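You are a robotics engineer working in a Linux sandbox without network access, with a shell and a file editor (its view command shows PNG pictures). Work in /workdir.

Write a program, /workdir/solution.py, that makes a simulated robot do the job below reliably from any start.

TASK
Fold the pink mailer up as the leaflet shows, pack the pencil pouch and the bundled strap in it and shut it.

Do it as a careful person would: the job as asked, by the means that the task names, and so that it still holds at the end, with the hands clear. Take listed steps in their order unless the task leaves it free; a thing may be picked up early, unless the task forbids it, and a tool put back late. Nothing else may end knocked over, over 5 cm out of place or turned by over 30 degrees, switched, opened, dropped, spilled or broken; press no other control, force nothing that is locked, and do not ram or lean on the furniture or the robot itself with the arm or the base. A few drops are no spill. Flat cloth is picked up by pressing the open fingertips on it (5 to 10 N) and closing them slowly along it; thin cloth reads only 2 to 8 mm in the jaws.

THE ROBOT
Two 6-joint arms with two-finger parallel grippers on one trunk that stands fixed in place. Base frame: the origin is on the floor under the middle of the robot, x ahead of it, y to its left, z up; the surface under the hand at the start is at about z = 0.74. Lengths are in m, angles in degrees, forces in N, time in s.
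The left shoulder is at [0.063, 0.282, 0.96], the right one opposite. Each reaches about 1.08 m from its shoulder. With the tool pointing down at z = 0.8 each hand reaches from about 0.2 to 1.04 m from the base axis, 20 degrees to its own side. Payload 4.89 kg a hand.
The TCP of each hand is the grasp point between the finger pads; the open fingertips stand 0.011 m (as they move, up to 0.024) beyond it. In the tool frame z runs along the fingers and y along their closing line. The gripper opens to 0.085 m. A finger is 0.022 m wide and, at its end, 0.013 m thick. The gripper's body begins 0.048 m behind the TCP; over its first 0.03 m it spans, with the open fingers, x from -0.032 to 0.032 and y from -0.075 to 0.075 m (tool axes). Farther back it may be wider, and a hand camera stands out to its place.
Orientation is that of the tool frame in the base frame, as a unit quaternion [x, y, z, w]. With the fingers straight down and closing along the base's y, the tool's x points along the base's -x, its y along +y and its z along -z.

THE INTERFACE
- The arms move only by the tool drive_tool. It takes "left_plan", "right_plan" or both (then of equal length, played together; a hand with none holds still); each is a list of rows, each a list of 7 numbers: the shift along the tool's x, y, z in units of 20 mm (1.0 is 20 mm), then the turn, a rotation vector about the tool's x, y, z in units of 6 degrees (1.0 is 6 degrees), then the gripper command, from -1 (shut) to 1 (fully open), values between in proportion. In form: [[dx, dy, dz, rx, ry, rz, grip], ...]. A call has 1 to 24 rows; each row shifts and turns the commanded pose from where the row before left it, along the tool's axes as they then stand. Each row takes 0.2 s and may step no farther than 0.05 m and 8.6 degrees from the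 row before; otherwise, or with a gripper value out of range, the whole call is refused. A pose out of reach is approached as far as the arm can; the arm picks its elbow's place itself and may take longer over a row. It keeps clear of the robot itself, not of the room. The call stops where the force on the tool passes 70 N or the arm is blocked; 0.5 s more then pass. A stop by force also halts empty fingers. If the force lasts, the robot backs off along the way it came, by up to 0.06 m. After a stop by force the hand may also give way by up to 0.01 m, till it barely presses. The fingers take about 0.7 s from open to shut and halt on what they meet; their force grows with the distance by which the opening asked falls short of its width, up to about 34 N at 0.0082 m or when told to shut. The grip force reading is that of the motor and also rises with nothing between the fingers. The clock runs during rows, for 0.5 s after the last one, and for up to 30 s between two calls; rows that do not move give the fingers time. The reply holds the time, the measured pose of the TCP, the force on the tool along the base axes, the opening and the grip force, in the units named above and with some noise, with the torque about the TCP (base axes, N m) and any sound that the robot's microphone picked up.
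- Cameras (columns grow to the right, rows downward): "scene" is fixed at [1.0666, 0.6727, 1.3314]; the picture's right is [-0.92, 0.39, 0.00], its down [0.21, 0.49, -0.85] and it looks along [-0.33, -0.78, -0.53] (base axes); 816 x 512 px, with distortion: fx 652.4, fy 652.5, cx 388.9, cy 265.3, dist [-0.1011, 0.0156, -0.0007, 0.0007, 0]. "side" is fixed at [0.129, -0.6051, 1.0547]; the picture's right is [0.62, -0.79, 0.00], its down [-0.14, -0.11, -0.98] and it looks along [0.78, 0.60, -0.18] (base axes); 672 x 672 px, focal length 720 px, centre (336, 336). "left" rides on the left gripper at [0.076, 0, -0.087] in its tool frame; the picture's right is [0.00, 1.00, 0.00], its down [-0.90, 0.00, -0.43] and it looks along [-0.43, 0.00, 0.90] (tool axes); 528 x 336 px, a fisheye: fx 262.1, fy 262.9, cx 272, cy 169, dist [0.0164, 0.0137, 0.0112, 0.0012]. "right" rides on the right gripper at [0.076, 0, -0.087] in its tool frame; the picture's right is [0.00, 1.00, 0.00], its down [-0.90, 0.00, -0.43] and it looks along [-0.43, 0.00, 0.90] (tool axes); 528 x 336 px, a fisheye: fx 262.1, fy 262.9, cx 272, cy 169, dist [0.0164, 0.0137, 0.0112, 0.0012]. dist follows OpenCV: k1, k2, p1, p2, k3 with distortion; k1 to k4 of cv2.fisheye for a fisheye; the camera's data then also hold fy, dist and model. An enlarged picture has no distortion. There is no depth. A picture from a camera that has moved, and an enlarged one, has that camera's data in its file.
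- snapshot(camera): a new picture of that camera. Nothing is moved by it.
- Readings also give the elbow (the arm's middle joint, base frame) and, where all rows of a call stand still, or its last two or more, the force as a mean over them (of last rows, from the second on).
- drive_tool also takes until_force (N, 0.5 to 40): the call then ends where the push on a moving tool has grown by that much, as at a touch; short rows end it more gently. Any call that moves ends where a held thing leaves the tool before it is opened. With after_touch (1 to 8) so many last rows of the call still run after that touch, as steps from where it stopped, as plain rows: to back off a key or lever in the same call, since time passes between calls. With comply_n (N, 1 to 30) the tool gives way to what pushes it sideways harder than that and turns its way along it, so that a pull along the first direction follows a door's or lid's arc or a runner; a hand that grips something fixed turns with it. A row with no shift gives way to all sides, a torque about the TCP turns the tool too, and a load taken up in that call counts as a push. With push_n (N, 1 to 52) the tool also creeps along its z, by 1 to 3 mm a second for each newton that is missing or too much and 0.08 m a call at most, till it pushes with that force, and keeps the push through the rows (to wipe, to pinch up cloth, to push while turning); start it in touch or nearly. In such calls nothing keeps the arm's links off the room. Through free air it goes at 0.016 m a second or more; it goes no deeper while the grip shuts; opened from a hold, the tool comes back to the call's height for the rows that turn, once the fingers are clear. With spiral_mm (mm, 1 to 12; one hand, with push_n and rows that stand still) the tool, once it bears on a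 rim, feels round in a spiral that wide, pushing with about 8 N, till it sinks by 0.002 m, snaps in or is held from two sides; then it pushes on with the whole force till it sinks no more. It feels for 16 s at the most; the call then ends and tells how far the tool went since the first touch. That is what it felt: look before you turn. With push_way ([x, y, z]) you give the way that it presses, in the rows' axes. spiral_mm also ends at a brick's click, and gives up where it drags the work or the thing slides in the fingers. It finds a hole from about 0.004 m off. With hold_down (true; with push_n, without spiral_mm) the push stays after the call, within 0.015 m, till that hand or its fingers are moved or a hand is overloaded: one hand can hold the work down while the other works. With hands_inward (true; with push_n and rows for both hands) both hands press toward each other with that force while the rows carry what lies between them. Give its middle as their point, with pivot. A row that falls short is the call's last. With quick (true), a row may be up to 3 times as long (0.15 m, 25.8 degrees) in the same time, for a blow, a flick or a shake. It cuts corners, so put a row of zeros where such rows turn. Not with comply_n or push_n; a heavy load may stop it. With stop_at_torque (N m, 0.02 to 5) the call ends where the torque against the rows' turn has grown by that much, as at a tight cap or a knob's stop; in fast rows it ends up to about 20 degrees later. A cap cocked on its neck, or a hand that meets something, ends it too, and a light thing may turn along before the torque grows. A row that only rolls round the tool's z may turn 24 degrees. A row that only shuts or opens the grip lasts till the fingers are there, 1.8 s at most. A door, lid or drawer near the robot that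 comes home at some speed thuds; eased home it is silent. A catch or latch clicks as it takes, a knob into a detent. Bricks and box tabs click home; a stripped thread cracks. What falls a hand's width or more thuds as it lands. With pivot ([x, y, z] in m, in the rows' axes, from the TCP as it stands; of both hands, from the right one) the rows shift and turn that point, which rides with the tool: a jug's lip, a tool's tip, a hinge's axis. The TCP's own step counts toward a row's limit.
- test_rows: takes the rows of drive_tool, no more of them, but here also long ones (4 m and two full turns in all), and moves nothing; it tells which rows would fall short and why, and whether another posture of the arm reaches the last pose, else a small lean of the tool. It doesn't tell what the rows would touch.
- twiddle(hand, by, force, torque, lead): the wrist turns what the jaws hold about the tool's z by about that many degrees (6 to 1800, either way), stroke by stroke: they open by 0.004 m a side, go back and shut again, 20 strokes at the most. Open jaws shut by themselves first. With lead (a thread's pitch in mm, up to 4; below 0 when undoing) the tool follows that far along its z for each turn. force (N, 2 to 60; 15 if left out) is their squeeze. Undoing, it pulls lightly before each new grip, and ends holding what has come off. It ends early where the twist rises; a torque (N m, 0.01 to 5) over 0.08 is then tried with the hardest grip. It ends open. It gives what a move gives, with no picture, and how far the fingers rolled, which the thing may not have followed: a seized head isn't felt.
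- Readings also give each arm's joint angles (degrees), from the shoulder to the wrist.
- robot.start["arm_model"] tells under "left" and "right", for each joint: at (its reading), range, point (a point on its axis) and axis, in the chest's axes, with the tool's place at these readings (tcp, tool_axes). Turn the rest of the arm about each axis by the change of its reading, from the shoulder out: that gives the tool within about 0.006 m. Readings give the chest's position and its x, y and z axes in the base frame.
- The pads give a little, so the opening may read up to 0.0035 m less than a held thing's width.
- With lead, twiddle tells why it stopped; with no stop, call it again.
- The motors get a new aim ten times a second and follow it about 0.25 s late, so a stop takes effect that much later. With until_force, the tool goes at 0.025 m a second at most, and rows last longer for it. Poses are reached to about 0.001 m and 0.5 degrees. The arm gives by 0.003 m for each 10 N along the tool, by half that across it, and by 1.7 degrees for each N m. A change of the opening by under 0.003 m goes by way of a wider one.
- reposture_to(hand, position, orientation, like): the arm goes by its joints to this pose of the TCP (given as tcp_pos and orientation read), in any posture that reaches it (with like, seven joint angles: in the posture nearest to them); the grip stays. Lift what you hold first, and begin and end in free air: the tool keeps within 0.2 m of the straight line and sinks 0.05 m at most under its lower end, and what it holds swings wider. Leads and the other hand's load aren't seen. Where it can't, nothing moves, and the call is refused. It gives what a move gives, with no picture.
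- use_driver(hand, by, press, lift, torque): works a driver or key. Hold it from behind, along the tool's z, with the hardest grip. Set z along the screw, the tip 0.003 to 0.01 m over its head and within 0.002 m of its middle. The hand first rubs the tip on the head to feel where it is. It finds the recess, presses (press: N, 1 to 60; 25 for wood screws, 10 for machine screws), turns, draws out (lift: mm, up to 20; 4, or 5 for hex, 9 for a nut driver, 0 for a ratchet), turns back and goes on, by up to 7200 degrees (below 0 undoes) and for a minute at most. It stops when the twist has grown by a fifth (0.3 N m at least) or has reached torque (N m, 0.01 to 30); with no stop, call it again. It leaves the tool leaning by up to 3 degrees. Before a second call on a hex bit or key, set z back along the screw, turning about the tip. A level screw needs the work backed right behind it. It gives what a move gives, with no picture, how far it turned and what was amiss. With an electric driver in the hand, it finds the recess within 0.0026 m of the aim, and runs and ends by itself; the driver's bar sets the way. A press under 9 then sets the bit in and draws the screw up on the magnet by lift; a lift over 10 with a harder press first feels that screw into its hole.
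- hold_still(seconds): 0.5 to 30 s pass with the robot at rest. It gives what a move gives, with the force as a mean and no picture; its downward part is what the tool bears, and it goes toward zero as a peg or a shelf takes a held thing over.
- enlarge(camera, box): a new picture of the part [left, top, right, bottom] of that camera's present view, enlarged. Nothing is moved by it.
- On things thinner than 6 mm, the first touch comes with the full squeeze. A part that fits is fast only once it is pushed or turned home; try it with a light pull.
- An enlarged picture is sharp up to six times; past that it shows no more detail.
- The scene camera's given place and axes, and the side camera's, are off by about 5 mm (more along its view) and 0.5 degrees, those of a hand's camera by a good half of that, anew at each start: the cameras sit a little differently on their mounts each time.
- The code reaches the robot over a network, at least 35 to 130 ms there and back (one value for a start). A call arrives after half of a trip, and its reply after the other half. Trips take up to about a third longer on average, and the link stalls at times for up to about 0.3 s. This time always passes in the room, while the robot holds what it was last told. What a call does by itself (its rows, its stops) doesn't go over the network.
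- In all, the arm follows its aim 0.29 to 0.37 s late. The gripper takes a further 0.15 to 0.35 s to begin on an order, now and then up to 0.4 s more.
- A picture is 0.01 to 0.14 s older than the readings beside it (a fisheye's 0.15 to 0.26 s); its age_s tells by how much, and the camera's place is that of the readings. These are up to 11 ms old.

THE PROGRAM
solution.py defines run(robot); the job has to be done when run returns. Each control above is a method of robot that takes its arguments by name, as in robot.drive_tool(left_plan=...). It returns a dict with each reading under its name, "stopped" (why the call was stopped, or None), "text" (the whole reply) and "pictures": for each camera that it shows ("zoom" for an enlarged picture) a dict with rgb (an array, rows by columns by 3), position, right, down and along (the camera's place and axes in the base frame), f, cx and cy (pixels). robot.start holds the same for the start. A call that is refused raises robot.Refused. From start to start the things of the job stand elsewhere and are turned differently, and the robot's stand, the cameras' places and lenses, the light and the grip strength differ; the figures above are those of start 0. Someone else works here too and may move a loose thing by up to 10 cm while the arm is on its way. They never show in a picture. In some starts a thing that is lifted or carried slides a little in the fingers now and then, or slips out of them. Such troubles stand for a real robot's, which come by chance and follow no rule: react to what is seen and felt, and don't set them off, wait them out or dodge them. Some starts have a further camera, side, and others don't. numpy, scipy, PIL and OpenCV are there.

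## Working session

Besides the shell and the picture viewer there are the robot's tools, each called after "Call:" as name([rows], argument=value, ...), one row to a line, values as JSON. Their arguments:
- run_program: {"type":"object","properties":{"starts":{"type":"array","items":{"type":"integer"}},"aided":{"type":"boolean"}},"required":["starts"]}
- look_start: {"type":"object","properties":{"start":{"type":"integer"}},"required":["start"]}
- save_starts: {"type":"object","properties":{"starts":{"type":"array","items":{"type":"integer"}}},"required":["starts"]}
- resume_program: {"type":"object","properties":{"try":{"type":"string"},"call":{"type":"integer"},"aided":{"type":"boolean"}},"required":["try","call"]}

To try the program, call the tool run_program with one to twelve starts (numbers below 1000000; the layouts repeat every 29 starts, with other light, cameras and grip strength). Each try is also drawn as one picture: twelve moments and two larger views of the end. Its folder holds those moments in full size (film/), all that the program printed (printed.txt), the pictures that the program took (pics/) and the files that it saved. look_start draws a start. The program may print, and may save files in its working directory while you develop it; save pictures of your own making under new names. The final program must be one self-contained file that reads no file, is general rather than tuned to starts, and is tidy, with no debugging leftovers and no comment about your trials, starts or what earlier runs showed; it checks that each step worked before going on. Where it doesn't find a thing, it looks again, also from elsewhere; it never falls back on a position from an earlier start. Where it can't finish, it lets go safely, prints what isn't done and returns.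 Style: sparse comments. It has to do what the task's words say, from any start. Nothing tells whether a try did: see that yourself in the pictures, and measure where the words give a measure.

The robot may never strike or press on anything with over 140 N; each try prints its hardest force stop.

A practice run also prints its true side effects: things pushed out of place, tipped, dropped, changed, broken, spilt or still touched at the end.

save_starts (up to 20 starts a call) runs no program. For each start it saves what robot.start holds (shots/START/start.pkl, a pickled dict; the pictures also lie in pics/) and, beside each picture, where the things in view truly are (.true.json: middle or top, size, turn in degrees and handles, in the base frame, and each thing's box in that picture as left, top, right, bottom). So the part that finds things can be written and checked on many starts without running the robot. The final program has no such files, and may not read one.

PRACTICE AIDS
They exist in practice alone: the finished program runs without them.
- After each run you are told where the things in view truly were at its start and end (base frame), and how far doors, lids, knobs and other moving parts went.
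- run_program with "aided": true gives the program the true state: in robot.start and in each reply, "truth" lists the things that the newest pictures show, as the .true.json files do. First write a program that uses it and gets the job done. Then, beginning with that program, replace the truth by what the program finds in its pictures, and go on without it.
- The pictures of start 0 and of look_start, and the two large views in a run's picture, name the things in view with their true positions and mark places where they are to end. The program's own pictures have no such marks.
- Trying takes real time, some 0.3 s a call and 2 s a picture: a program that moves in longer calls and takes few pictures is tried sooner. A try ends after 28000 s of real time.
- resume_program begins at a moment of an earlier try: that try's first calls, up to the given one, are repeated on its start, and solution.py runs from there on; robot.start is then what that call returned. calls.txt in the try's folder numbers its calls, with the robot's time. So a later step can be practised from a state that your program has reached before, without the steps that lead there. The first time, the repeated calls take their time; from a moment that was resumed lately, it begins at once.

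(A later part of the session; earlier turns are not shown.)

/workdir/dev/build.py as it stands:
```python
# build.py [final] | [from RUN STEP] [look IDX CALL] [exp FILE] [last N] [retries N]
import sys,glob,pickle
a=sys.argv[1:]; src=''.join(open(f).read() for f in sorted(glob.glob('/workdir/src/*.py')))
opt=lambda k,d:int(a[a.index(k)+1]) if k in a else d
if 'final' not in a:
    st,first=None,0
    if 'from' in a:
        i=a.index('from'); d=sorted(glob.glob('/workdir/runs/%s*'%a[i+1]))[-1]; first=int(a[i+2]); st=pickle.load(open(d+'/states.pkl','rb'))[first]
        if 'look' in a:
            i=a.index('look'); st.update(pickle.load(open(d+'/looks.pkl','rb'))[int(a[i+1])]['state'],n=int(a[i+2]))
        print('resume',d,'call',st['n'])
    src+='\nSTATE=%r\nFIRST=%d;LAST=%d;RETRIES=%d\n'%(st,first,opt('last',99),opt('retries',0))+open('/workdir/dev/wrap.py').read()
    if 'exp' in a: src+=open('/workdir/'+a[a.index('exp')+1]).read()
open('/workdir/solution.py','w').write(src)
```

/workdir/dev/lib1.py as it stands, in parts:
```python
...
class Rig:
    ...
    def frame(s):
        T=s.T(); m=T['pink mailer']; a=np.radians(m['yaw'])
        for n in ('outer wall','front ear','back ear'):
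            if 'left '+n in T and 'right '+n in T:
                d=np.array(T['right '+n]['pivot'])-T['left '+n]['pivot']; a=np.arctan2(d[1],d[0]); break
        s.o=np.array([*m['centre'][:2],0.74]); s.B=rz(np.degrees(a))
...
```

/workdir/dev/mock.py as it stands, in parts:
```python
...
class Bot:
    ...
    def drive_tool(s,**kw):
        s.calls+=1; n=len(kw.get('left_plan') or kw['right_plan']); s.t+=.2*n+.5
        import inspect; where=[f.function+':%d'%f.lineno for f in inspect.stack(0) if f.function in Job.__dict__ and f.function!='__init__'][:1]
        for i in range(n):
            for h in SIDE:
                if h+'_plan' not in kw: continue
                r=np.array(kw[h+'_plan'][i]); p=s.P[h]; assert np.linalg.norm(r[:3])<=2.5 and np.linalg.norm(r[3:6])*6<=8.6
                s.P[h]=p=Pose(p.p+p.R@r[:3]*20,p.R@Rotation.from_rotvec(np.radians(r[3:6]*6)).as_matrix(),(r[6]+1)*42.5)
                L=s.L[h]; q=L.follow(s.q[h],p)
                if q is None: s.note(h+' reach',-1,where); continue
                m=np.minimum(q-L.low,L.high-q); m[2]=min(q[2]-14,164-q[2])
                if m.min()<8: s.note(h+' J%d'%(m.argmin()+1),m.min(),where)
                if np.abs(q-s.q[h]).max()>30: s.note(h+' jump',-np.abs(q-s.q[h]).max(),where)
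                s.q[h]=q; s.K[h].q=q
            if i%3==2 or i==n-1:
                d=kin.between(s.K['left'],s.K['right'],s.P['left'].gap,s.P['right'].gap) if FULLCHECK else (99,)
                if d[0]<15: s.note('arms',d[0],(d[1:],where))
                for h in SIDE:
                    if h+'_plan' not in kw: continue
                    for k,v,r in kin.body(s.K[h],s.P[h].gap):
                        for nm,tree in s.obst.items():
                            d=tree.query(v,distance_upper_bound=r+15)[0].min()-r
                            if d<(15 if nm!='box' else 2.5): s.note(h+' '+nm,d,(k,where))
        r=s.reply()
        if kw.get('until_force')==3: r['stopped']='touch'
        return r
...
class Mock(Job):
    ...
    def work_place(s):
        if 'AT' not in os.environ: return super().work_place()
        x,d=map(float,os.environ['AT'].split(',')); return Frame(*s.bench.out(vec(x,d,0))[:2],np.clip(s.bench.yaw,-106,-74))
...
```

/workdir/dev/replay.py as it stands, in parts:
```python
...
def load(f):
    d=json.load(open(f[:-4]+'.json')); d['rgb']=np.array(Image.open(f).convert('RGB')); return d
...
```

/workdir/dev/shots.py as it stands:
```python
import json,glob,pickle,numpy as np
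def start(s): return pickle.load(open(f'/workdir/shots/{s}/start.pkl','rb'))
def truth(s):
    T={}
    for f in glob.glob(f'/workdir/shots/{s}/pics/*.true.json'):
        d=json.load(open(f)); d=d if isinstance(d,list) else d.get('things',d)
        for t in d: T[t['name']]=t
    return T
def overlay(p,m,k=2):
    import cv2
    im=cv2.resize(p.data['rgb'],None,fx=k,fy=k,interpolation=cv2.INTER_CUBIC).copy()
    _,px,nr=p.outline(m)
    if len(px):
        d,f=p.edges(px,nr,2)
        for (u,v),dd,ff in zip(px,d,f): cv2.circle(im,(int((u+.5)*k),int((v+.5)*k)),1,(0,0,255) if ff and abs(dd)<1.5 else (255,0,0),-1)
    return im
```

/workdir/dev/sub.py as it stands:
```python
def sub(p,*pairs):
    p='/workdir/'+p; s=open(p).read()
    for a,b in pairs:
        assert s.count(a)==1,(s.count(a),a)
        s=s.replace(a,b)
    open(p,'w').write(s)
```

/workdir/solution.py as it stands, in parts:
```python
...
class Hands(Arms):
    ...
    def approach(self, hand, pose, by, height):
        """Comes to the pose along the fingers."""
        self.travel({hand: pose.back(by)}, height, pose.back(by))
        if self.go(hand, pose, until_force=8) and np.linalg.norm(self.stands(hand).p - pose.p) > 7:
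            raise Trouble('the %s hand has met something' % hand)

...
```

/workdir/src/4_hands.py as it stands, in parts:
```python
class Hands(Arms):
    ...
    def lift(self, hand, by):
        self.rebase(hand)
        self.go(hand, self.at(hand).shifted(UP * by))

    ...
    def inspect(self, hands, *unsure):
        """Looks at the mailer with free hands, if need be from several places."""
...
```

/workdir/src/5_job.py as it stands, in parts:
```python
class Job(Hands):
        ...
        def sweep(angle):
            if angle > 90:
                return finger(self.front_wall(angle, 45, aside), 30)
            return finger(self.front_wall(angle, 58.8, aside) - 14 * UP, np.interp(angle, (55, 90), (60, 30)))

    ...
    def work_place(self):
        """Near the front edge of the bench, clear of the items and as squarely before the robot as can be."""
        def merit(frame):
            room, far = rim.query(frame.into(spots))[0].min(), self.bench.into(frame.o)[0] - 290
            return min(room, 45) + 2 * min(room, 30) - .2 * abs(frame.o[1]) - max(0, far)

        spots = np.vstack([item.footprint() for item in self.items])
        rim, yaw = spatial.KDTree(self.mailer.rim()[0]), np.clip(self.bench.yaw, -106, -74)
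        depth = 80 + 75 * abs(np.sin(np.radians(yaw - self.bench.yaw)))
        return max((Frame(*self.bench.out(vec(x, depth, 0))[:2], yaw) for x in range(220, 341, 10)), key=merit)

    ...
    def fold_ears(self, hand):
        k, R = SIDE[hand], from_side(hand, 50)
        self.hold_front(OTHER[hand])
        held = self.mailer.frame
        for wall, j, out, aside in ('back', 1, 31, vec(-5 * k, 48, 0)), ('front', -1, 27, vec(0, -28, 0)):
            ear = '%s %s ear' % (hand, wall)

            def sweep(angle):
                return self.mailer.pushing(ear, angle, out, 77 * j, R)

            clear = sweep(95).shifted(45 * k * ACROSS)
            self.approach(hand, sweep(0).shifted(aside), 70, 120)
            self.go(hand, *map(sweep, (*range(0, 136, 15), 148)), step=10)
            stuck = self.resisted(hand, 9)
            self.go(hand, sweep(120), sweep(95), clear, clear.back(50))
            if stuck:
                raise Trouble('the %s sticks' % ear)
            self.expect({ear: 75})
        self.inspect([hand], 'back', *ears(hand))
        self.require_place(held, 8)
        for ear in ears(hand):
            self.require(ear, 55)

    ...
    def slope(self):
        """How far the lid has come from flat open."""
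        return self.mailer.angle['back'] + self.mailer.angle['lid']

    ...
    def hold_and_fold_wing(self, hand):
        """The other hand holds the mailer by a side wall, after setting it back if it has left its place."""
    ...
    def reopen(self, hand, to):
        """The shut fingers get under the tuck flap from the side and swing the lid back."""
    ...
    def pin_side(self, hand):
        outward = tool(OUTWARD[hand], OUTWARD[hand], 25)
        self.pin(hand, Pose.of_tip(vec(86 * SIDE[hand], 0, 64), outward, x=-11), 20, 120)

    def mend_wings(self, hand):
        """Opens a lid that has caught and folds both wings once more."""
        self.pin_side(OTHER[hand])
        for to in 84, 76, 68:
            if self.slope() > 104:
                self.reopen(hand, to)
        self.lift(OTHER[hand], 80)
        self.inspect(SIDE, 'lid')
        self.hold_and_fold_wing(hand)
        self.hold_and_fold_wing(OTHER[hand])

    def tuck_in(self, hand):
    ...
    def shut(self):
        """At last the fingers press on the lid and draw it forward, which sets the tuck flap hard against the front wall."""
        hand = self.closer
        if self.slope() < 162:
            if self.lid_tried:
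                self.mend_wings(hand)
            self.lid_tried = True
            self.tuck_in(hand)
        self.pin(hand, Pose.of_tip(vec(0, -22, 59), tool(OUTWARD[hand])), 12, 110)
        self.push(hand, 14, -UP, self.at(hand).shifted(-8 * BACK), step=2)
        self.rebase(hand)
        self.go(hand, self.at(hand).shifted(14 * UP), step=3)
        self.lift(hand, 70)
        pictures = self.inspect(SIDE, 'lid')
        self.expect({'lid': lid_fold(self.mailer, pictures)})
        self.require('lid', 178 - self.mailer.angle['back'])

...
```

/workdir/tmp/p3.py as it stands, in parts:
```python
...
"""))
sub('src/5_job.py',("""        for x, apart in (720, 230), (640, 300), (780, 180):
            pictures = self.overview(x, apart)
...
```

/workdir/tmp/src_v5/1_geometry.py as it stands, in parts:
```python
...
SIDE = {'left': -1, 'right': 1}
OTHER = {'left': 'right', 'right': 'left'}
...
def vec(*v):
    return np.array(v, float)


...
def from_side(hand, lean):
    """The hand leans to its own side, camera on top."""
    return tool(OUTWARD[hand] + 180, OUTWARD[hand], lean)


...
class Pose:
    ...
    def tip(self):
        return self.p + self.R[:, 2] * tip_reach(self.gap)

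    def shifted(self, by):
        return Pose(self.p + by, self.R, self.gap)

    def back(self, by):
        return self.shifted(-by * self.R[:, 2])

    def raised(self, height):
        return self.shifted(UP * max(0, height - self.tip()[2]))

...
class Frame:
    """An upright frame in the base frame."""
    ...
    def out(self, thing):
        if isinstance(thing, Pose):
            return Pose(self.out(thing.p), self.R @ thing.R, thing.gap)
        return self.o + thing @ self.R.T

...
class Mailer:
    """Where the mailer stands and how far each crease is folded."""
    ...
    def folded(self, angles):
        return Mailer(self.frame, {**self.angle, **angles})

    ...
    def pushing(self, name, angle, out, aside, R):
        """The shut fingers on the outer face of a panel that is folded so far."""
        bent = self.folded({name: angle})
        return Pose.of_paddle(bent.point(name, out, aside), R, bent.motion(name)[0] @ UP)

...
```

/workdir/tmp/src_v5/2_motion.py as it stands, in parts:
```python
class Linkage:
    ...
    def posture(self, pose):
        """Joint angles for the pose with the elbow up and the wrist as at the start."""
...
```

Call:
run_program(starts=[1016,1008,1020,1001], aided=true)

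```text
start 1016: the program ran to its end; ended at 954 s after 452 calls; force stops 0; side effects: none; picture: runs/091_start1016/film.png
truly, at the start (base frame, m): pink mailer middle [0.562, -0.038, 0.741], turned -44.0 degrees; pencil pouch middle [0.57, 0.246, 0.749], turned 22.0 degrees; pink mailer inside top [0.565, -0.035, 0.743], turned -44.0 degrees; bundled strap middle [0.868, -0.076, 0.748], turned -49.0 degrees; pink mailer left lid wing middle [0.604, 0.152, 0.741], turned to 0.0 degrees (shut 90.0, open 0.0); pink mailer left back ear middle [0.539, 0.098, 0.741], turned to 0.0 degrees (shut 90.0, open 0.0); pink mailer right front ear middle [0.586, -0.174, 0.741], turned to -0.0 degrees (shut 90.0, open 0.0); pink mailer lid middle [0.677, 0.081, 0.741], turned to -0.0 degrees (shut 90.0, open 0.0); pink mailer tuck flap middle [0.731, 0.138, 0.741], turned to -0.0 degrees (shut 90.0, open 0.0); pink mailer left inner wall middle [0.429, 0.091, 0.741], turned to 0.0 degrees (shut 90.0, open 0.0); pink mailer left wall top middle [0.452, 0.068, 0.741], turned to 0.0 degrees (shut 90.0, open 0.0); pink mailer front wall middle [0.505, -0.098, 0.741], turned to 0.0 degrees (shut 90.0, open 0.0); pink mailer left outer wall middle [0.475, 0.046, 0.741], turned to -0.0 degrees (shut 90.0, open 0.0); pink mailer right wall top middle [0.673, -0.144, 0.741], turned to 0.0 degrees (shut 90.0, open 0.0); pink mailer back wall middle [0.62, 0.022, 0.741], turned to -0.0 degrees (shut 90.0, open 0.0); pink mailer right outer wall middle [0.649, -0.121, 0.741], turned to -0.0 degrees (shut 90.0, open 0.0)
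truly, at the end (base frame, m): pink mailer middle [0.524, -0.031, 0.741], turned -73.0 degrees; pencil pouch middle [0.518, -0.029, 0.752], turned -73.0 degrees; pink mailer inside top [0.528, -0.03, 0.743], turned -73.0 degrees; bundled strap middle [0.522, -0.032, 0.769], turned -73.0 degrees; pink mailer left wall top middle [0.498, 0.053, 0.801], turned to 89.4 degrees (shut 90.0, open 0.0); pink mailer right wall top middle [0.55, -0.115, 0.8], turned to 93.3 degrees (shut 90.0, open 0.0); pink mailer left outer wall middle [0.497, 0.056, 0.771], turned to 89.5 degrees (shut 90.0, open 0.0); pink mailer left front ear middle [0.467, 0.044, 0.771], turned to 89.4 degrees (shut 90.0, open 0.0); pink mailer right front ear middle [0.519, -0.124, 0.771], turned to 89.4 degrees (shut 90.0, open 0.0); pink mailer right outer wall middle [0.551, -0.118, 0.771], turned to 89.5 degrees (shut 90.0, open 0.0); pink mailer left lid wing middle [0.501, 0.045, 0.777], turned to 91.1 degrees (shut 90.0, open 0.0); pink mailer left inner wall middle [0.499, 0.049, 0.772], turned to 89.9 degrees (shut 90.0, open 0.0); pink mailer right lid wing middle [0.548, -0.107, 0.777], turned to 89.0 degrees (shut 90.0, open 0.0); pink mailer right inner wall middle [0.549, -0.111, 0.771], turned to 86.0 degrees (shut 90.0, open 0.0); pink mailer left back ear middle [0.526, 0.062, 0.769], turned to 89.5 degrees (shut 90.0, open 0.0); pink mailer right back ear middle [0.578, -0.106, 0.769], turned to 89.5 degrees (shut 90.0, open 0.0)
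truly, parts that move: pink mailer left lid wing turns from 90 (shut) to 0 (open) degrees: 0 at the start, -0.1 to 172 on the way, 91.1 at the end; pink mailer left back ear turns from 90 (shut) to 0 (open) degrees: 0 at the start, -30.6 to 151.1 on the way, 89.5 at the end; pink mailer right front ear turns from 90 (shut) to 0 (open) degrees: -0 at the start, -1.1 to 155.2 on the way, 89.4 at the end; pink mailer lid turns from 90 (shut) to 0 (open) degrees: -0 at the start, -7.2 to 96.3 on the way, 91.2 at the end; pink mailer tuck flap turns from 90 (shut) to 0 (open) degrees: -0 at the start, -0 to 129.3 on the way, 88.3 at the end; pink mailer left inner wall turns from 90 (shut) to 0 (open) degrees: 0 at the start, 0 to 109.1 on the way, 89.9 at the end; pink mailer left wall top turns from 90 (shut) to 0 (open) degrees: 0 at the start, 0 to 92.4 on the way, 89.4 at the end; pink mailer front wall turns from 90 (shut) to 0 (open) degrees: 0 at the start, 0 to 97.1 on the way, 86.2 at the end
Trying again, as the left hand did not get to its place.
TROUBLE #137 the left hand did not get to its place ['<lambda>:832', 'fold_ears:1039', 'approach:703', 'travel:699'] box -2.0 -1.9 y0.1 t0 | f=87 b=72 rfe=79 rbe=72
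Trying again, as the left hand did not get to its place.
TROUBLE #164 the left hand did not get to its place ['<lambda>:832', 'fold_ears:1039', 'approach:703', 'travel:699'] box -1.1 -1.0 y0.4 t0 | f=87 b=70 rfe=79 rbe=72
fault offset pencil pouch 53.0
Trying again, as the pencil pouch has met a wall.
TROUBLE #297 the pencil pouch has met a wall ['<lambda>:835', 'pack:1320'] box -1.9 -0.1 y-0.0 t0 | lbe=89 lo=90 lt=91 li=88 rfe=89 rbe=89 ro=90 rt=92 ri=88
fault give -14.0
done box -0.4 -0.1 y0.5 t0 | lfe=89 lbe=90 lw=91 lo=90 lt=89 li=90 rfe=89 rbe=90 rw=89 ro=90 rt=93 ri=86 wing z [0.777, 0.777]

start 1008: the program ran to its end; ended at 793 s after 389 calls; force stops 0; side effects: none; picture: runs/091_start1008/film.png
truly, at the start (base frame, m): pink mailer middle [0.719, -0.144, 0.741], turned -76.0 degrees; pencil pouch middle [0.722, 0.123, 0.749], turned -10.0 degrees; pink mailer inside top [0.723, -0.143, 0.743], turned -76.0 degrees; bundled strap middle [0.91, -0.325, 0.748], turned -155.0 degrees; pink mailer right front ear middle [0.667, -0.272, 0.741], turned to -0.0 degrees (shut 90.0, open 0.0); pivot pin middle [0.665, -0.47, 0.763], turned -90.0 degrees; pink mailer front wall middle [0.639, -0.165, 0.741], turned to 0.0 degrees (shut 90.0, open 0.0); pink mailer right outer wall middle [0.749, -0.261, 0.741], turned to -0.0 degrees (shut 90.0, open 0.0); pink mailer right wall top middle [0.757, -0.293, 0.741], turned to 0.0 degrees (shut 90.0, open 0.0); return spring middle [0.735, -0.47, 0.755], turned -90.0 degrees; pink mailer right inner wall middle [0.765, -0.324, 0.741], turned to 0.0 degrees (shut 90.0, open 0.0); ball grip middle [0.665, -0.555, 0.758], turned -90.0 degrees; pink mailer left inner wall middle [0.673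, 0.036, 0.741], turned to 0.0 degrees (shut 90.0, open 0.0); pink mailer left wall top middle [0.681, 0.004, 0.741], turned to 0.0 degrees (shut 90.0, open 0.0); pink mailer left front ear middle [0.612, -0.057, 0.741], turned to -0.0 degrees (shut 90.0, open 0.0); press ram middle [0.815, -0.47, 0.791], turned -90.0 degrees
truly, at the end (base frame, m): pink mailer middle [0.617, -0.137, 0.741], turned -89.0 degrees; pencil pouch middle [0.612, -0.143, 0.752], turned -88.0 degrees; pink mailer inside top [0.621, -0.137, 0.743], turned -89.0 degrees; bundled strap middle [0.609, -0.138, 0.769], turned -88.0 degrees; pink mailer right wall top middle [0.618, -0.224, 0.8], turned to 91.4 degrees (shut 90.0, open 0.0); pink mailer left wall top middle [0.615, -0.049, 0.801], turned to 90.2 degrees (shut 90.0, open 0.0); pivot pin middle [0.665, -0.47, 0.763], turned -90.0 degrees; pink mailer right outer wall middle [0.618, -0.228, 0.771], turned to 89.5 degrees (shut 90.0, open 0.0); pink mailer left front ear middle [0.583, -0.05, 0.771], turned to 89.4 degrees (shut 90.0, open 0.0); pink mailer right front ear middle [0.586, -0.225, 0.771], turned to 89.4 degrees (shut 90.0, open 0.0); pink mailer left outer wall middle [0.615, -0.046, 0.771], turned to 89.5 degrees (shut 90.0, open 0.0); pink mailer right lid wing middle [0.619, -0.216, 0.777], turned to 90.5 degrees (shut 90.0, open 0.0); pink mailer left lid wing middle [0.616, -0.057, 0.777], turned to 90.1 degrees (shut 90.0, open 0.0); pink mailer right inner wall middle [0.618, -0.221, 0.771], turned to 87.9 degrees (shut 90.0, open 0.0); pink mailer left inner wall middle [0.615, -0.053, 0.772], turned to 89.1 degrees (shut 90.0, open 0.0); pink mailer right back ear middle [0.648, -0.224, 0.769], turned to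 89.5 degrees (shut 90.0, open 0.0)
truly, parts that move: pink mailer right front ear turns from 90 (shut) to 0 (open) degrees: -0 at the start, -1.3 to 155.8 on the way, 89.4 at the end; pink mailer front wall turns from 90 (shut) to 0 (open) degrees: 0 at the start, 0 to 96.8 on the way, 86.2 at the end; pink mailer right outer wall turns from 90 (shut) to 0 (open) degrees: -0 at the start, -0.1 to 90.4 on the way, 89.5 at the end; pink mailer right wall top turns from 90 (shut) to 0 (open) degrees: 0 at the start, 0 to 93.7 on the way, 91.4 at the end; pink mailer right inner wall turns from 90 (shut) to 0 (open) degrees: 0 at the start, 0 to 106.7 on the way, 87.9 at the end; pink mailer left inner wall turns from 90 (shut) to 0 (open) degrees: 0 at the start, 0 to 109 on the way, 89.1 at the end; pink mailer left wall top turns from 90 (shut) to 0 (open) degrees: 0 at the start, 0 to 93.6 on the way, 90.2 at the end; pink mailer left front ear turns from 90 (shut) to 0 (open) degrees: -0 at the start, -1.1 to 155.2 on the way, 89.4 at the end
fault offset pencil pouch -50.0
fault offset bundled strap 45.0
Trying again, as the bundled strap has met a wall.
TROUBLE #257 the bundled strap has met a wall ['<lambda>:836', 'pack:1320'] box 0.3 0.4 y-0.1 t0 | l=1 lfe=89 lbe=89 lo=90 lt=92 li=87
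done box 0.4 -3.3 y-0.0 t0 | lfe=89 lw=90 lo=90 lt=90 li=89 rfe=89 rbe=90 rw=90 ro=90 rt=91 ri=88 wing z [0.777, 0.777]

start 1020: the program ran to its end; ended at 847 s after 409 calls; force stops 0; side effects: none; picture: runs/091_start1020/film.png
truly, at the start (base frame, m): pink mailer middle [0.75, -0.11, 0.741], turned -87.0 degrees; pencil pouch middle [0.907, 0.161, 0.749], turned 5.0 degrees; pink mailer inside top [0.754, -0.109, 0.743], turned -87.0 degrees; bundled strap middle [0.868, -0.297, 0.748], turned 141.0 degrees; pink mailer left inner wall middle [0.739, 0.076, 0.741], turned to 0.0 degrees (shut 90.0, open 0.0); pink mailer left wall top middle [0.741, 0.044, 0.741], turned to 0.0 degrees (shut 90.0, open 0.0); pink mailer left front ear middle [0.661, -0.004, 0.741], turned to -0.0 degrees (shut 90.0, open 0.0); pink mailer left outer wall middle [0.743, 0.011, 0.741], turned to -0.0 degrees (shut 90.0, open 0.0); pink mailer right front ear middle [0.674, -0.225, 0.741], turned to -0.0 degrees (shut 90.0, open 0.0); pivot pin middle [0.715, -0.42, 0.763], turned -90.0 degrees; pink mailer left back ear middle [0.825, 0.006, 0.741], turned to 0.0 degrees (shut 90.0, open 0.0); pink mailer right inner wall middle [0.761, -0.295, 0.741], turned to 0.0 degrees (shut 90.0, open 0.0); ball grip middle [0.715, -0.505, 0.758], turned -90.0 degrees; pink mailer right wall top middle [0.759, -0.263, 0.741], turned to 0.0 degrees (shut 90.0, open 0.0); pink mailer front wall middle [0.667, -0.115, 0.741], turned to 0.0 degrees (shut 90.0, open 0.0); pink mailer right outer wall middle [0.757, -0.23, 0.741], turned to -0.0 degrees (shut 90.0, open 0.0)
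truly, at the end (base frame, m): pink mailer middle [0.679, -0.032, 0.741], turned -93.0 degrees; pencil pouch middle [0.672, -0.028, 0.752], turned -93.0 degrees; pink mailer inside top [0.683, -0.032, 0.743], turned -93.0 degrees; bundled strap middle [0.672, -0.024, 0.769], turned -95.0 degrees; pink mailer right wall top middle [0.675, -0.119, 0.8], turned to 90.8 degrees (shut 90.0, open 0.0); pink mailer left wall top middle [0.684, 0.056, 0.8], turned to 91.6 degrees (shut 90.0, open 0.0); pink mailer right outer wall middle [0.674, -0.123, 0.771], turned to 89.5 degrees (shut 90.0, open 0.0); pink mailer left outer wall middle [0.684, 0.059, 0.771], turned to 89.5 degrees (shut 90.0, open 0.0); pink mailer right front ear middle [0.642, -0.117, 0.771], turned to 89.4 degrees (shut 90.0, open 0.0); pink mailer left front ear middle [0.652, 0.058, 0.771], turned to 89.4 degrees (shut 90.0, open 0.0); pink mailer right lid wing middle [0.676, -0.111, 0.777], turned to 90.2 degrees (shut 90.0, open 0.0); pink mailer left lid wing middle [0.684, 0.048, 0.777], turned to 89.6 degrees (shut 90.0, open 0.0); pink mailer right inner wall middle [0.675, -0.116, 0.771], turned to 88.5 degrees (shut 90.0, open 0.0); pink mailer left inner wall middle [0.684, 0.052, 0.771], turned to 87.7 degrees (shut 90.0, open 0.0); pink mailer right back ear middle [0.704, -0.121, 0.769], turned to 89.5 degrees (shut 90.0, open 0.0); pink mailer left back ear middle [0.714, 0.054, 0.769], turned to 89.5 degrees (shut 90.0, open 0.0)
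truly, parts that move: pink mailer left inner wall turns from 90 (shut) to 0 (open) degrees: 0 at the start, 0 to 103 on the way, 87.7 at the end; pink mailer left wall top turns from 90 (shut) to 0 (open) degrees: 0 at the start, 0 to 94.4 on the way, 91.6 at the end; pink mailer left front ear turns from 90 (shut) to 0 (open) degrees: -0 at the start, -1.2 to 150.1 on the way, 89.4 at the end; pink mailer left outer wall turns from 90 (shut) to 0 (open) degrees: -0 at the start, -0.1 to 90.4 on the way, 89.5 at the end; pink mailer right front ear turns from 90 (shut) to 0 (open) degrees: -0 at the start, -1.2 to 156.1 on the way, 89.4 at the end; pink mailer left back ear turns from 90 (shut) to 0 (open) degrees: 0 at the start, -26.4 to 151.1 on the way, 89.5 at the end; pink mailer right inner wall turns from 90 (shut) to 0 (open) degrees: 0 at the start, 0 to 108 on the way, 88.5 at the end; pink mailer right wall top turns from 90 (shut) to 0 (open) degrees: 0 at the start, 0 to 93.8 on the way, 90.8 at the end
Trying again, as the right back ear panel is folded by only 40 degrees.
TROUBLE #96 the right back ear panel is folded by only 40 degrees ['right_ears:1055', 'fold_ears:1049', 'require:1649', 'require:813'] box 0.3 -0.0 y-0.3 t0 | f=87 b=72 lbe=-10 lw=-5 rfe=80 rbe=75
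fault offset pencil pouch 33.0
Trying again, as the pencil pouch has met a wall.
TROUBLE #255 the pencil pouch has met a wall ['<lambda>:835', 'pack:1320'] box 0.5 -1.0 y0.8 t0 | l=0 lbe=89 lw=-4 rfe=89 rbe=89 ro=90 rt=92 ri=87
fault offset bundled strap -45.0
done box -0.1 -4.3 y0.0 t0 | lfe=89 lbe=90 lw=90 lo=90 lt=92 li=88 rfe=89 rbe=90 rw=90 ro=90 rt=91 ri=88 wing z [0.777, 0.777]

start 1001: the program ran to its end; ended at 961 s after 453 calls; force stops 0; side effects: none; picture: runs/091_start1001/film.png
truly, at the start (base frame, m): pink mailer middle [0.742, 0.117, 0.741], turned -106.0 degrees; pencil pouch middle [0.942, 0.23, 0.749], turned 6.0 degrees; pink mailer inside top [0.745, 0.116, 0.743], turned -106.0 degrees; bundled strap middle [0.922, -0.205, 0.748], turned 170.0 degrees; pink mailer right inner wall middle [0.692, -0.062, 0.741], turned to 0.0 degrees (shut 90.0, open 0.0); pink mailer right wall top middle [0.7, -0.031, 0.741], turned to 0.0 degrees (shut 90.0, open 0.0); pink mailer right front ear middle [0.633, 0.032, 0.741], turned to -0.0 degrees (shut 90.0, open 0.0); pink mailer right outer wall middle [0.709, 0.001, 0.741], turned to -0.0 degrees (shut 90.0, open 0.0); pink mailer left front ear middle [0.692, 0.246, 0.741], turned to -0.0 degrees (shut 90.0, open 0.0); pink mailer left wall top middle [0.783, 0.265, 0.741], turned to 0.0 degrees (shut 90.0, open 0.0); pivot pin middle [0.715, -0.32, 0.763], turned -90.0 degrees; pink mailer left outer wall middle [0.774, 0.233, 0.741], turned to -0.0 degrees (shut 90.0, open 0.0); pink mailer left inner wall middle [0.792, 0.296, 0.741], turned to 0.0 degrees (shut 90.0, open 0.0); pink mailer front wall middle [0.661, 0.139, 0.741], turned to 0.0 degrees (shut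 90.0, open 0.0); pink mailer right back ear middle [0.791, -0.012, 0.741], turned to 0.0 degrees (shut 90.0, open 0.0); return spring middle [0.785, -0.32, 0.755], turned -90.0 degrees
truly, at the end (base frame, m): pink mailer middle [0.664, 0.051, 0.741], turned -90.0 degrees; pencil pouch middle [0.658, 0.055, 0.752], turned -90.0 degrees; pink mailer inside top [0.668, 0.051, 0.743], turned -90.0 degrees; bundled strap middle [0.658, 0.053, 0.769], turned -88.0 degrees; pink mailer left wall top middle [0.664, 0.139, 0.8], turned to 91.7 degrees (shut 90.0, open 0.0); pink mailer right wall top middle [0.665, -0.037, 0.801], turned to 88.4 degrees (shut 90.0, open 0.0); pink mailer left front ear middle [0.631, 0.138, 0.771], turned to 89.4 degrees (shut 90.0, open 0.0); pink mailer left outer wall middle [0.664, 0.142, 0.771], turned to 89.5 degrees (shut 90.0, open 0.0); pink mailer right outer wall middle [0.665, -0.04, 0.771], turned to 89.5 degrees (shut 90.0, open 0.0); pink mailer right front ear middle [0.632, -0.037, 0.771], turned to 89.4 degrees (shut 90.0, open 0.0); pink mailer left lid wing middle [0.664, 0.13, 0.777], turned to 90.8 degrees (shut 90.0, open 0.0); pink mailer left inner wall middle [0.664, 0.135, 0.771], turned to 87.6 degrees (shut 90.0, open 0.0); pink mailer right inner wall middle [0.665, -0.033, 0.772], turned to 90.9 degrees (shut 90.0, open 0.0); pink mailer right lid wing middle [0.665, -0.026, 0.777], turned to 95.4 degrees (shut 90.0, open 0.0); pink mailer left back ear middle [0.693, 0.139, 0.769], turned to 89.5 degrees (shut 90.0, open 0.0); pink mailer right back ear middle [0.694, -0.036, 0.769], turned to 89.5 degrees (shut 90.0, open 0.0)
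truly, parts that move: pink mailer right inner wall turns from 90 (shut) to 0 (open) degrees: 0 at the start, -0.1 to 109.3 on the way, 90.9 at the end; pink mailer right wall top turns from 90 (shut) to 0 (open) degrees: 0 at the start, -0.2 to 93.6 on the way, 88.4 at the end; pink mailer right front ear turns from 90 (shut) to 0 (open) degrees: -0 at the start, -1.4 to 148.3 on the way, 89.4 at the end; pink mailer right outer wall turns from 90 (shut) to 0 (open) degrees: -0 at the start, -0 to 90.4 on the way, 89.5 at the end; pink mailer left front ear turns from 90 (shut) to 0 (open) degrees: -0 at the start, -1.4 to 144.5 on the way, 89.4 at the end; pink mailer left wall top turns from 90 (shut) to 0 (open) degrees: 0 at the start, 0 to 96.8 on the way, 91.7 at the end; pink mailer left outer wall turns from 90 (shut) to 0 (open) degrees: -0 at the start, -0.1 to 90.4 on the way, 89.5 at the end; pink mailer left inner wall turns from 90 (shut) to 0 (open) degrees: 0 at the start, 0 to 109.3 on the way, 87.6 at the end
Trying again, as the left hand does not hold what it should.
TROUBLE #57 the left hand does not hold what it should ['raise_back:997', 'get_under_lid:975', 'feel:733'] box -3.5 11.7 y-0.6 t0 | f=67
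fault offset bundled strap 28.0
fault give -38.0
fault shove
Trying again, as a flap catches on a wall.
TROUBLE #352 a flap catches on a wall ['shut:1461', 'tuck_in:1446', 'steer:1439'] box -0.5 -2.2 y0.7 t0 | f=86 l=38 t=115 lw=28 lt=97 li=84 rfe=89 rbe=89 rw=90 ro=90 rt=91 ri=89
done box 0.8 -4.5 y-0.2 t0 | lfe=89 lbe=90 lw=91 lo=90 lt=92 li=88 rfe=89 rbe=90 rw=95 ro=90 rt=88 ri=91 wing z [0.777, 0.777]
```

```bash
cd /workdir; awk '/STEP 5/,/STEP 6/' runs/091_start1016/log.txt | cut -c1-330 | sed -E 's/ (lfe|lbe|rfe|rbe)=[0-9]+(\([0-9]+\))?//g' | grep -v "^  #1[456][0-9]  [lr] \[" | head -50; echo; awk '/STEP 5/,/STEP 6/' runs/090_start1016/log.txt | cut -c1-150 | head -14
```

```text
STEP 5 folding the left ears #125 t258
  #126 fold_ears:1030/hold_front:1023 r [ 58. -57.  78.] w59.9 F [-1.  0.  0.] box -0.9 0.1 y0.2 t0 | f=68 b=76  
  #127 fold_ears:1030/hold_front:1023 r [ 32. -55.  37.] w59.9 F [-0. -0. -1.] box -0.9 0.1 y0.1 t0 | f=68 b=76  
  #128 fold_ears:1030/hold_front:1024 r [ 29. -54.  34.] w2.8 F [1. 0. 3.] box 0.6 1.8 y0.2 t0 | f=87 b=76  
  #129 fold_ears:1030/hold_front:1024 r [ 29. -54.  34.] w2.8 F [ 1. -0.  5.] box -0.4 2.0 y0.2 t0 | f=87 b=76  
  #130 fold_ears:1030/hold_front:1026 l [-220.  -30.  170.] w0.0 F [ 1.  1. -1.] box -0.4 2.0 y0.2 t0 | f=87 b=76  
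SEE #132 L16 fold_ears:1030/hold_front:1026 True [0.9, 0.9] box -1.8 -0.9 y0.2 t0 | f=87 b=76
  #133 fold_ears:1039 l [-174.  117.   59.] w0.0 F [-1.  0. -0.] box -1.8 -0.9 y0.1 t0 | f=87 b=75 lbe=-14  
  #134 fold_ears:1039 l [-121.  114.   15.] w0.0 F [ 0.  0. -0.] box -1.8 -0.9 y0.1 t0 | f=87 b=75 lbe=-14  
  #135 fold_ears:1040 l [-70.  33.  21.] w0.0 F [-0. -0.  1.] box -0.8 -1.2 y-0.2 t0 | f=87 b=74  
  #136 fold_ears:1042 l [-177.   28.   54.] w0.0 F [0. 0. 0.] box -2.0 -1.9 y0.1 t0 | f=87 b=72  
  #137 fold_ears:1039 l [-170.  -93.  105.] w0.0 F [-0.  1.  1.] box -2.0 -1.9 y0.1 t0 | f=87 b=72  
TROUBLE #137 the left hand did not get to its place ['<lambda>:832', 'fold_ears:1039', 'approach:703', 'travel:699'] box -2.0 -1.9 y0.1 t0 | f=87 b=72
TEXT time: 286.1 left_tcp_pos: [0.3766, 0.1326, 0.8599] left_orientation: [0.718, -0.552, 0.335, 0.259] left_wrist_force: [1.0, 0.6, 0.8] left_torque: [-0.05, -0.04, 0.01] left_opening: 0.0 left_grasp_force: 28.6 left_joint angles: [-5.6, 9.9, 0.0, 157.4, 178.2, 40.7, 104.2] left_elbow: [0.1339, 0.4212, 
  #148 recover:1473 l [-219.  -26.  249.] w0.0 F [-0.  0.  0.] box 0.9 1.4 y2.1 t0 |  
  #149 recover:1475 l [-219.  -29.  171.] w0.0 F [ 0.  1. -1.] box 0.9 1.4 y1.8 t0 |  
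SEE #152 L17 recover:1475 True [0.9, 0.9] box -0.8 -0.3 y0.2 t0 |
  #153 fold_ears:1030/hold_front:1023 r [ 57. -57.  80.] w59.7 F [ 1.  1. -0.] box -0.8 -0.3 y0.6 t0 | f=68 b=73  
  #154 fold_ears:1030/hold_front:1023 r [ 31. -56.  36.] w59.7 F [-1.  0. -0.] box -0.8 -0.3 y0.2 t0 | f=68 b=73  
  #155 fold_ears:1030/hold_front:1024 r [ 29. -55.  33.] w2.8 F [-0. -0.  2.] box -0.6 0.7 y0.2 t0 | f=86 b=73  
  #156 fold_ears:1030/hold_front:1024 r [ 30. -55.  33.] w3.0 F [-2. -0.  5.] box 0.7 1.3 y-0.1 t0 | f=87 b=73  
  #157 fold_ears:1030/hold_front:1026 l [-220.  -30.  171.] w0.0 F [ 0. -1. -0.] box 0.7 1.3 y-0.1 t0 | f=87 b=73  
SEE #159 L18 fold_ears:1030/hold_front:1026 True [0.87, 0.88] box -1.8 0.2 y0.4 t0 | f=87 b=73
  #160 fold_ears:1039 l [-173.  116.   58.] w0.0 F [ 0. -1.  0.] box -1.8 0.2 y0.3 t0 | f=87 b=73  
  #161 fold_ears:1039 l [-121.  116.   16.] w0.0 F [1. 1. 0.] box -2.1 -0.8 y0.3 t0 | f=87 b=73  
  #162 fold_ears:1040 l [-71.  38.  20.] w0.0 F [-0. -1.  1.] box -0.9 -0.1 y0.1 t0 | f=87 b=70  
  #163 fold_ears:1042 l [-175.   27.   57.] w0.0 F [ 1. -0. -1.] box -1.1 -1.0 y0.7 t0 | f=87 b=70  
  #164 fold_ears:1039 l [-171.  -91.   97.] w0.0 F [-0.  0. -0.] box -1.1 -1.0 y0.4 t0 | f=87 b=70  
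TROUBLE #164 the left hand did not get to its place ['<lambda>:832', 'fold_ears:1039', 'approach:703', 'travel:699'] box -1.1 -1.0 y0.4 t0 | f=87 b=70
TEXT time: 331.2 left_tcp_pos: [0.3791, 0.1276, 0.8521] left_orientation: [0.724, -0.546, 0.336, 0.254] left_wrist_force: [0.3, 0.3, -0.5] left_torque: [0.0, 0.02, -0.01] left_opening: 0.0 left_grasp_force: 27.8 left_joint angles: [-4.2, 14.1, 0.0, 157.4, 185.0, 41.5, 107.9] left_elbow: [0.1637, 0.4216, 
  #170  l [-170.  -91.   97.] w24.8 F [ 0. -0. -0.] box -1.1 -1.0 y0.4 t0 | f=87 b=70  
  #171  l [-171.  -91.   98.] w24.8 F [-1. -0. -0.] box -1.1 -1.0 y0.4 t0 | f=87 b=70  
  #172  r [ 29. -57.  33.] w28.0 F [0. 0. 0.] box -1.6 1.1 y1.0 t0 | f=72 b=70  
  #173  r [ 57. -61.  82.] w28.0 F [-0.  1.  0.] box 0.6 1.6 y2.0 t0 | f=68 b=70  
  #174  r [ 60. -59. 249.] w28.0 F [-1. -0.  0.] box 0.6 1.6 y2.1 t0 | f=68 b=70  
  #175 recover:1473 l [-219.  -31.  251.] w0.0 F [0. 1. 0.] box 0.6 1.6 y2.1 t0 |  
  #176 recover:1475 l [-221.  -29.  171.] w0.0 F [-1.  0. -1.] box 0.6 1.6 y2.0 t0 |  
SEE #179 L19 recover:1475 True [0.88, 0.88] box -0.7 -0.3 y0.2 t0 |
  #180 fold_ears:1030/hold_front:1023 r [ 57. -58.  77.] w60.8 F [ 1.  1. -0.] box -0.7 -0.3 y0.2 t0 | f=68 b=70  
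  #181 fold_ears:1030/hold_front:1023 r [ 32. -56.  37.] w60.8 F [-0. -1. -1.] box -0.7 -0.3 y0.2 t0 | f=68 b=70  
  #182 fold_ears:1030/hold_front:1024 r [ 30. -56.  34.] w2.8 F [-0.  0.  2.] box -0.4 0.6 y-0.4 t0 | f=87 b=70  
  #183 fold_ears:1030/hold_front:1024 r [ 30. -55.  34.] w2.8 F [-2. -2.  8.] box -0.4 0.6 y-0.4 t0 | f=87 b=70  
  #184 fold_ears:1030/hold_front:1026 l [-220.  -30.  170.] w0.0 F [-0. -0. -1.] box -0.4 0.6 y-0.1 t0 | f=87 b=70  
SEE #186 L20 fold_ears:1030/hold_front:1026 True [0.93, 0.93] box -2.0 -0.7 y0.2 t0 | f=87 b=70
  #187 fold_ears:1039 l [-174.  117.   58.] w0.0 F [-0. -1. -0.] box -2.0 -0.7 y0.2 t0 | f=87 b=70  
  #188 fold_ears:1039 l [-122.  119.   13.] w0.0 F [ 0. -0. -0.] box -2.0 -0.7 y0.2 t0 | f=87 b=70  
  #189 fold_ears:1040 l [-70.  39.  21.] w0.0 F [-1. -1.  1.] box -0.7 -0.0 y-0.2 t0 | f=87 b=69  
  #190 fold_ears:1042 l [-176.   27.   57.] w0.0 F [-1. -0. -0.] box -0.7 -0.0 y-0.1 t0 | f=87 b=69  
  #191 fold_ears:1039 l [-170.  -90.   67.] w0.0 F [ 1. -0. -0.] box -0.7 -0.0 y-0.1 t0 | f=87 b=69  
  #192 fold_ears:1039 l [-117.  -92.   19.] w0.0 F [ 0. -0. -0.] box -0.7 -0.0 y0.2 t0 | f=87 b=69  

STEP 5 folding the left ears #109 t232
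  #110 fold_ears:1027/hold_front:1020 r [ 59. -60.  81.] w60.6 F [ 1. -0. -1.] box -0.7 0.1 y0.6 t0 | f=68 b=74 rfe=79 rbe=75  
  #111 fold_ears:1027/hold_front:1020 r [ 32. -57.  37.] w60.6 F [-0. -0. -0.] box -0.7 0.1 y0.3 t0 | f=68 b=74 rfe=79 rbe=75  
  #112 fold_ears:1027/hold_front:1021 r [ 29. -56.  34.] w3.1 F [-0.  0.  2.] box -0.7 0.1 y0.4 t0 | f=87 b=74 rfe=79 rbe=75  
  #113 fold_ears:1027/hold_front:1021 r [ 29. -56.  34.] w3.1 F [-0. -1.  8.] box -0.7 0.1 y0.4 t0 | f=87 b=74 rfe=79 rbe=75  
  #114 fold_ears:1027/hold_front:1023 l [-221.  -30.  171.] w0.0 F [0. 1. 0.] box -0.7 0.1 y0.4 t0 | f=87 b=74 rfe=79 rbe=75  
SEE #116 L14 fold_ears:1027/hold_front:1023 True [0.93, 0.93] box -1.8 -0.4 y0.3 t0 | f=87 b=74 rfe=79(75) rbe=75
  #117 fold_ears:1036 l [-174.  116.   59.] w0.0 F [1. 0. 1.] box -1.8 -0.4 y0.3 t0 | f=87 b=74 lbe=-14 rfe=79 rbe=75  
  #118 fold_ears:1036 l [-122.  118.   16.] w0.0 F [0. 0. 0.] box -1.8 -0.4 y0.0 t0 | f=87 b=74 lbe=-14 rfe=79 rbe=75  
  #119 fold_ears:1037 l [-69.  38.  20.] w0.0 F [-2. -1.  2.] box -0.6 0.4 y-0.4 t0 | f=87 b=72 lbe=154 rfe=79 rbe=75  
  #120 fold_ears:1039 l [-176.   27.   57.] w0.0 F [-0. -0. -1.] box -0.6 0.4 y-0.4 t0 | f=87 b=71 lbe=79 rfe=79 rbe=75  
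  #121 fold_ears:1036 l [-169.  -90.   67.] w0.0 F [ 0. -1. -1.] box -0.6 0.4 y-0.4 t0 | f=87 b=71 rfe=79 rbe=75  
  #122 fold_ears:1036 l [-117.  -92.   21.] w0.0 F [-1.  1. -1.] box -0.6 0.4 y-0.4 t0 | f=87 b=71 lbe=79 rfe=79 rbe=75  
  #123 fold_ears:1037 l [-74. -34.  16.] w0.0 F [-1.  1. -0.] box -0.6 0.4 y-0.1 t0 | f=87 b=71 lfe=156 lbe=79 rfe=79 rbe=75  
```

```bash
cd /workdir; sed -n '134,139p;163,165p;190,192p' runs/091_start1016/calls.txt | cut -c1-260; python - <<'E'
import pickle,sys,glob
import numpy as np
st=pickle.load(open('/workdir/shots/1016/start.pkl','rb')); print(st['arm_model']['left']['range'])
sys.path.insert(0,'/workdir/dev')
from mock import *
np.set_printoptions(precision=1)
S=pickle.load(open('/workdir/runs/091_start1016/states.pkl','rb')); print([S[i]['frame'] for i in (3,5,6)])
b=Bot(1016); j=Mock(b); b.obst={}
L=j.linkage['left']
for fr in S[5]['frame'],S[6]['frame'],[531,-35,-74],[545,-50,-74]:
    j.mailer=Mailer(Frame(*fr)).folded({'front':87,'back':72}); R=from_side('left',50)
    p=j.mailer.pushing('left front ear',0,27,-77,R).shifted(vec(0,-28,0))
    print(np.round(fr),[L.posture(j.mailer.frame.out(q))[2].round(1) for q in (p.back(70).raised(120),p.back(70).raised(100),p.back(70),p.back(40).raised(85),p.back(40),p)],p.back(70).tip())
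E
```

```text
134 277.4 s drive_tool
135 281.7 s drive_tool
136 283.9 s drive_tool
137 286.1 s drive_tool
138 286.2 s snapshot
139 286.3 s snapshot
163 329.1 s drive_tool
164 331.2 s drive_tool
165 331.3 s snapshot
190 374.0 s drive_tool
191 376.4 s drive_tool
192 380.2 s drive_tool
[[-170.0, 170.0], [-95.0, 112.0], [0.0, 0.0], [2.0, 164.0], [-66.0, 273.0], [-170.0, 170.0], [-175.0, 175.0]]
[[514.2930399350378, -21.333013922837676, -74.34672385790942], [511.1148123165144, -24.88023950916844, -75.16339658876271], [523.073010308038, -30.830516463877114, -72.29408216655237]]
[511. -25. -75.] [np.float64(157.2), np.float64(157.9), np.float64(158.4), np.float64(155.7), np.float64(155.4), np.float64(150.4)] [-170.4  -91.2   66.7]
[523. -31. -72.] [np.float64(156.9), np.float64(157.5), np.float64(157.6), np.float64(154.6), np.float64(154.0), np.float64(148.6)] [-170.4  -91.2   66.7]
[531 -35 -74] [np.float64(154.5), np.float64(155.0), np.float64(155.2), np.float64(152.5), np.float64(152.0), np.float64(146.9)] [-170.4  -91.2   66.7]
[545 -50 -74] [np.float64(151.4), np.float64(151.9), np.float64(151.9), np.float64(149.1), np.float64(148.6), np.float64(143.6)] [-170.4  -91.2   66.7]
```

```bash
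cd /workdir; python - <<'E'
import sys; sys.path.insert(0,'dev')
from sub import sub
sub('dev/mock.py',("m[2]=min(q[2]-14,164-q[2])","m[2]=min(q[2]-14,161-q[2])"),
("        if 'AT' not in os.environ: return super().work_place()","""        if 'NEAR' in os.environ:
            f=super().work_place(); return Frame(f.o[0]-20,f.o[1]+10,f.yaw-1)
        if 'AT' not in os.environ: return super().work_place()"""))
sub('src/5_job.py',("""        for wall, j, out, aside in ('back', 1, 31, vec(-5 * k, 48, 0)), ('front', -1, 27, vec(0, -28, 0)):""",
"""        for wall, j, out, aside, run in ('back', 1, 31, vec(-5 * k, 48, 0), 70), ('front', -1, 27, vec(0, -28, 0), 35):"""),
("self.approach(hand, sweep(0).shifted(aside), 70, 120)","self.approach(hand, sweep(0).shifted(aside), run, 120)"))
E
(NEAR=1 MEND=1 timeout 250 python dev/mock.py 1 > tmp/o1.txt &  NEAR=1 MEND=1 timeout 250 python dev/mock.py 16 > tmp/o2.txt; wait); cat tmp/o1.txt tmp/o2.txt; python dev/build.py final; for n in 1036 1039 1040 1042; do sed -n "${n}p" solution.py; done
```

```text
1 at [511. -25.] -75 right [('left', 0), ('right', 0)] calls 316 t624
     ng the left ears | left J3 5 ['fold_ears:1039']
     acking the pouch | left box 2 ('fol', ['pack:1322'])
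     g the other wing | left J6 8 ['fold_wing:1356']
     again | left J3 0 ['reopen:1403']
     again | left jump -33 ['reopen:1406']
16 at [504. -18.] -75 right [('left', 0), ('right', 12)] calls 317 t624
     ng the left ears | left J3 3 ['fold_ears:1039']
     acking the pouch | left box 2 ('fol', ['pack:1322'])
     again | left J3 -2 ['reopen:1403']
     again | left jump -34 ['reopen:1403']
                return self.mailer.pushing(ear, angle, out, 77 * j, R)
            self.approach(hand, sweep(0).shifted(aside), run, 120)
            self.go(hand, *map(sweep, (*range(0, 136, 15), 148)), step=10)
            self.go(hand, sweep(120), sweep(95), clear, clear.back(50))
```

```bash
cd /workdir; python - <<'E'
import sys; sys.path.insert(0,'dev')
from sub import sub
sub('src/5_job.py',("""            return min(room, 45) + 2 * min(room, 30) - .2 * abs(frame.o[1]) - max(0, far)
""","""            return min(room, 45) + 2 * min(room, 30) - .2 * abs(frame.o[1]) - max(0, far) - max(0, 540 - frame.o[0])
"""),
('''"""Near the front edge of the bench, clear of the items and as squarely before the robot as can be."""''',
 '''"""Near the front edge of the bench, clear of the items, squarely before the robot and not too close to it."""'''),
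("""    def mend_wings(self, hand):
        \"\"\"Opens a lid that has caught and folds both wings once more.\"\"\"
        self.pin_side(OTHER[hand])
        for to in 84, 76, 68:
            if self.slope() > 104:
                self.reopen(hand, to)
        self.lift(OTHER[hand], 80)
        self.inspect(SIDE, 'lid')
        self.hold_and_fold_wing(hand)
        self.hold_and_fold_wing(OTHER[hand])
""","""    def mend_wings(self):
        \"\"\"Opens a lid that has caught and folds both wings once more.\"\"\"
        self.pin_side('left')
        for to in 84, 76, 68:
            if self.slope() > 104:
                self.reopen('right', to)
        self.lift('left', 80)
        self.inspect(SIDE, 'lid')
        self.hold_and_fold_wing(self.closer)
        self.hold_and_fold_wing(OTHER[self.closer])
"""),("self.mend_wings(hand)","self.mend_wings()"))
E
(MEND=1 timeout 280 python dev/mock.py 1 16 10 14 > tmp/o1.txt &  MEND=1 timeout 280 python dev/mock.py 11 22 2 9 > tmp/o2.txt; wait); cat tmp/o1.txt tmp/o2.txt
```

```text
1 at [531. -35.] -74 right [('left', 0), ('right', 0)] calls 316 t622
     acking the pouch | left box 2 ('fol', ['pack:1322'])
     g the other wing | left J6 6 ['fold_wing:1356']
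     again | left J3 7 ['mend_wings:1419']
16 at [546. -49.] -74 right [('left', 0), ('right', 12)] calls 316 t622
     acking the pouch | left box 2 ('fol', ['pack:1322'])
     lap and one wing | left J6 8 ['fold_wing:1356']
10 at [546. -49.] -74 right [('left', 0), ('right', 0)] calls 317 t622
     acking the pouch | left box 2 ('fol', ['pack:1322'])
     acking the strap | right J3 6 ['fetch:1250']
     lap and one wing | left J6 8 ['fold_wing:1356']
14 at [546. -49.] -74 right [('left', 0), ('right', 12)] calls 318 t631
     acking the pouch | left box 2 ('fol', ['pack:1322'])
     lap and one wing | left J6 8 ['fold_wing:1356']
11 at [665.  90.] -90.0 left [('left', 0), ('right', 0)] calls 316 t629
     acking the pouch | left J3 3 ['fetch:1250']
     acking the pouch | left box 2 ('fol', ['pack:1322'])
22 at [ 615. -140.] -90.0 right [('left', 0), ('right', 0)] calls 316 t623
     acking the pouch | left box 2 ('fol', ['pack:1322'])
2 at [ 615. -110.] -90.0 left [('left', 0), ('right', 0)] calls 319 t632
     acking the pouch | left box 2 ('fol', ['pack:1322'])
9 at [665.  90.] -90.0 right [('left', 0), ('right', 0)] calls 317 t624
     acking the pouch | left box 2 ('fol', ['pack:1322'])
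```

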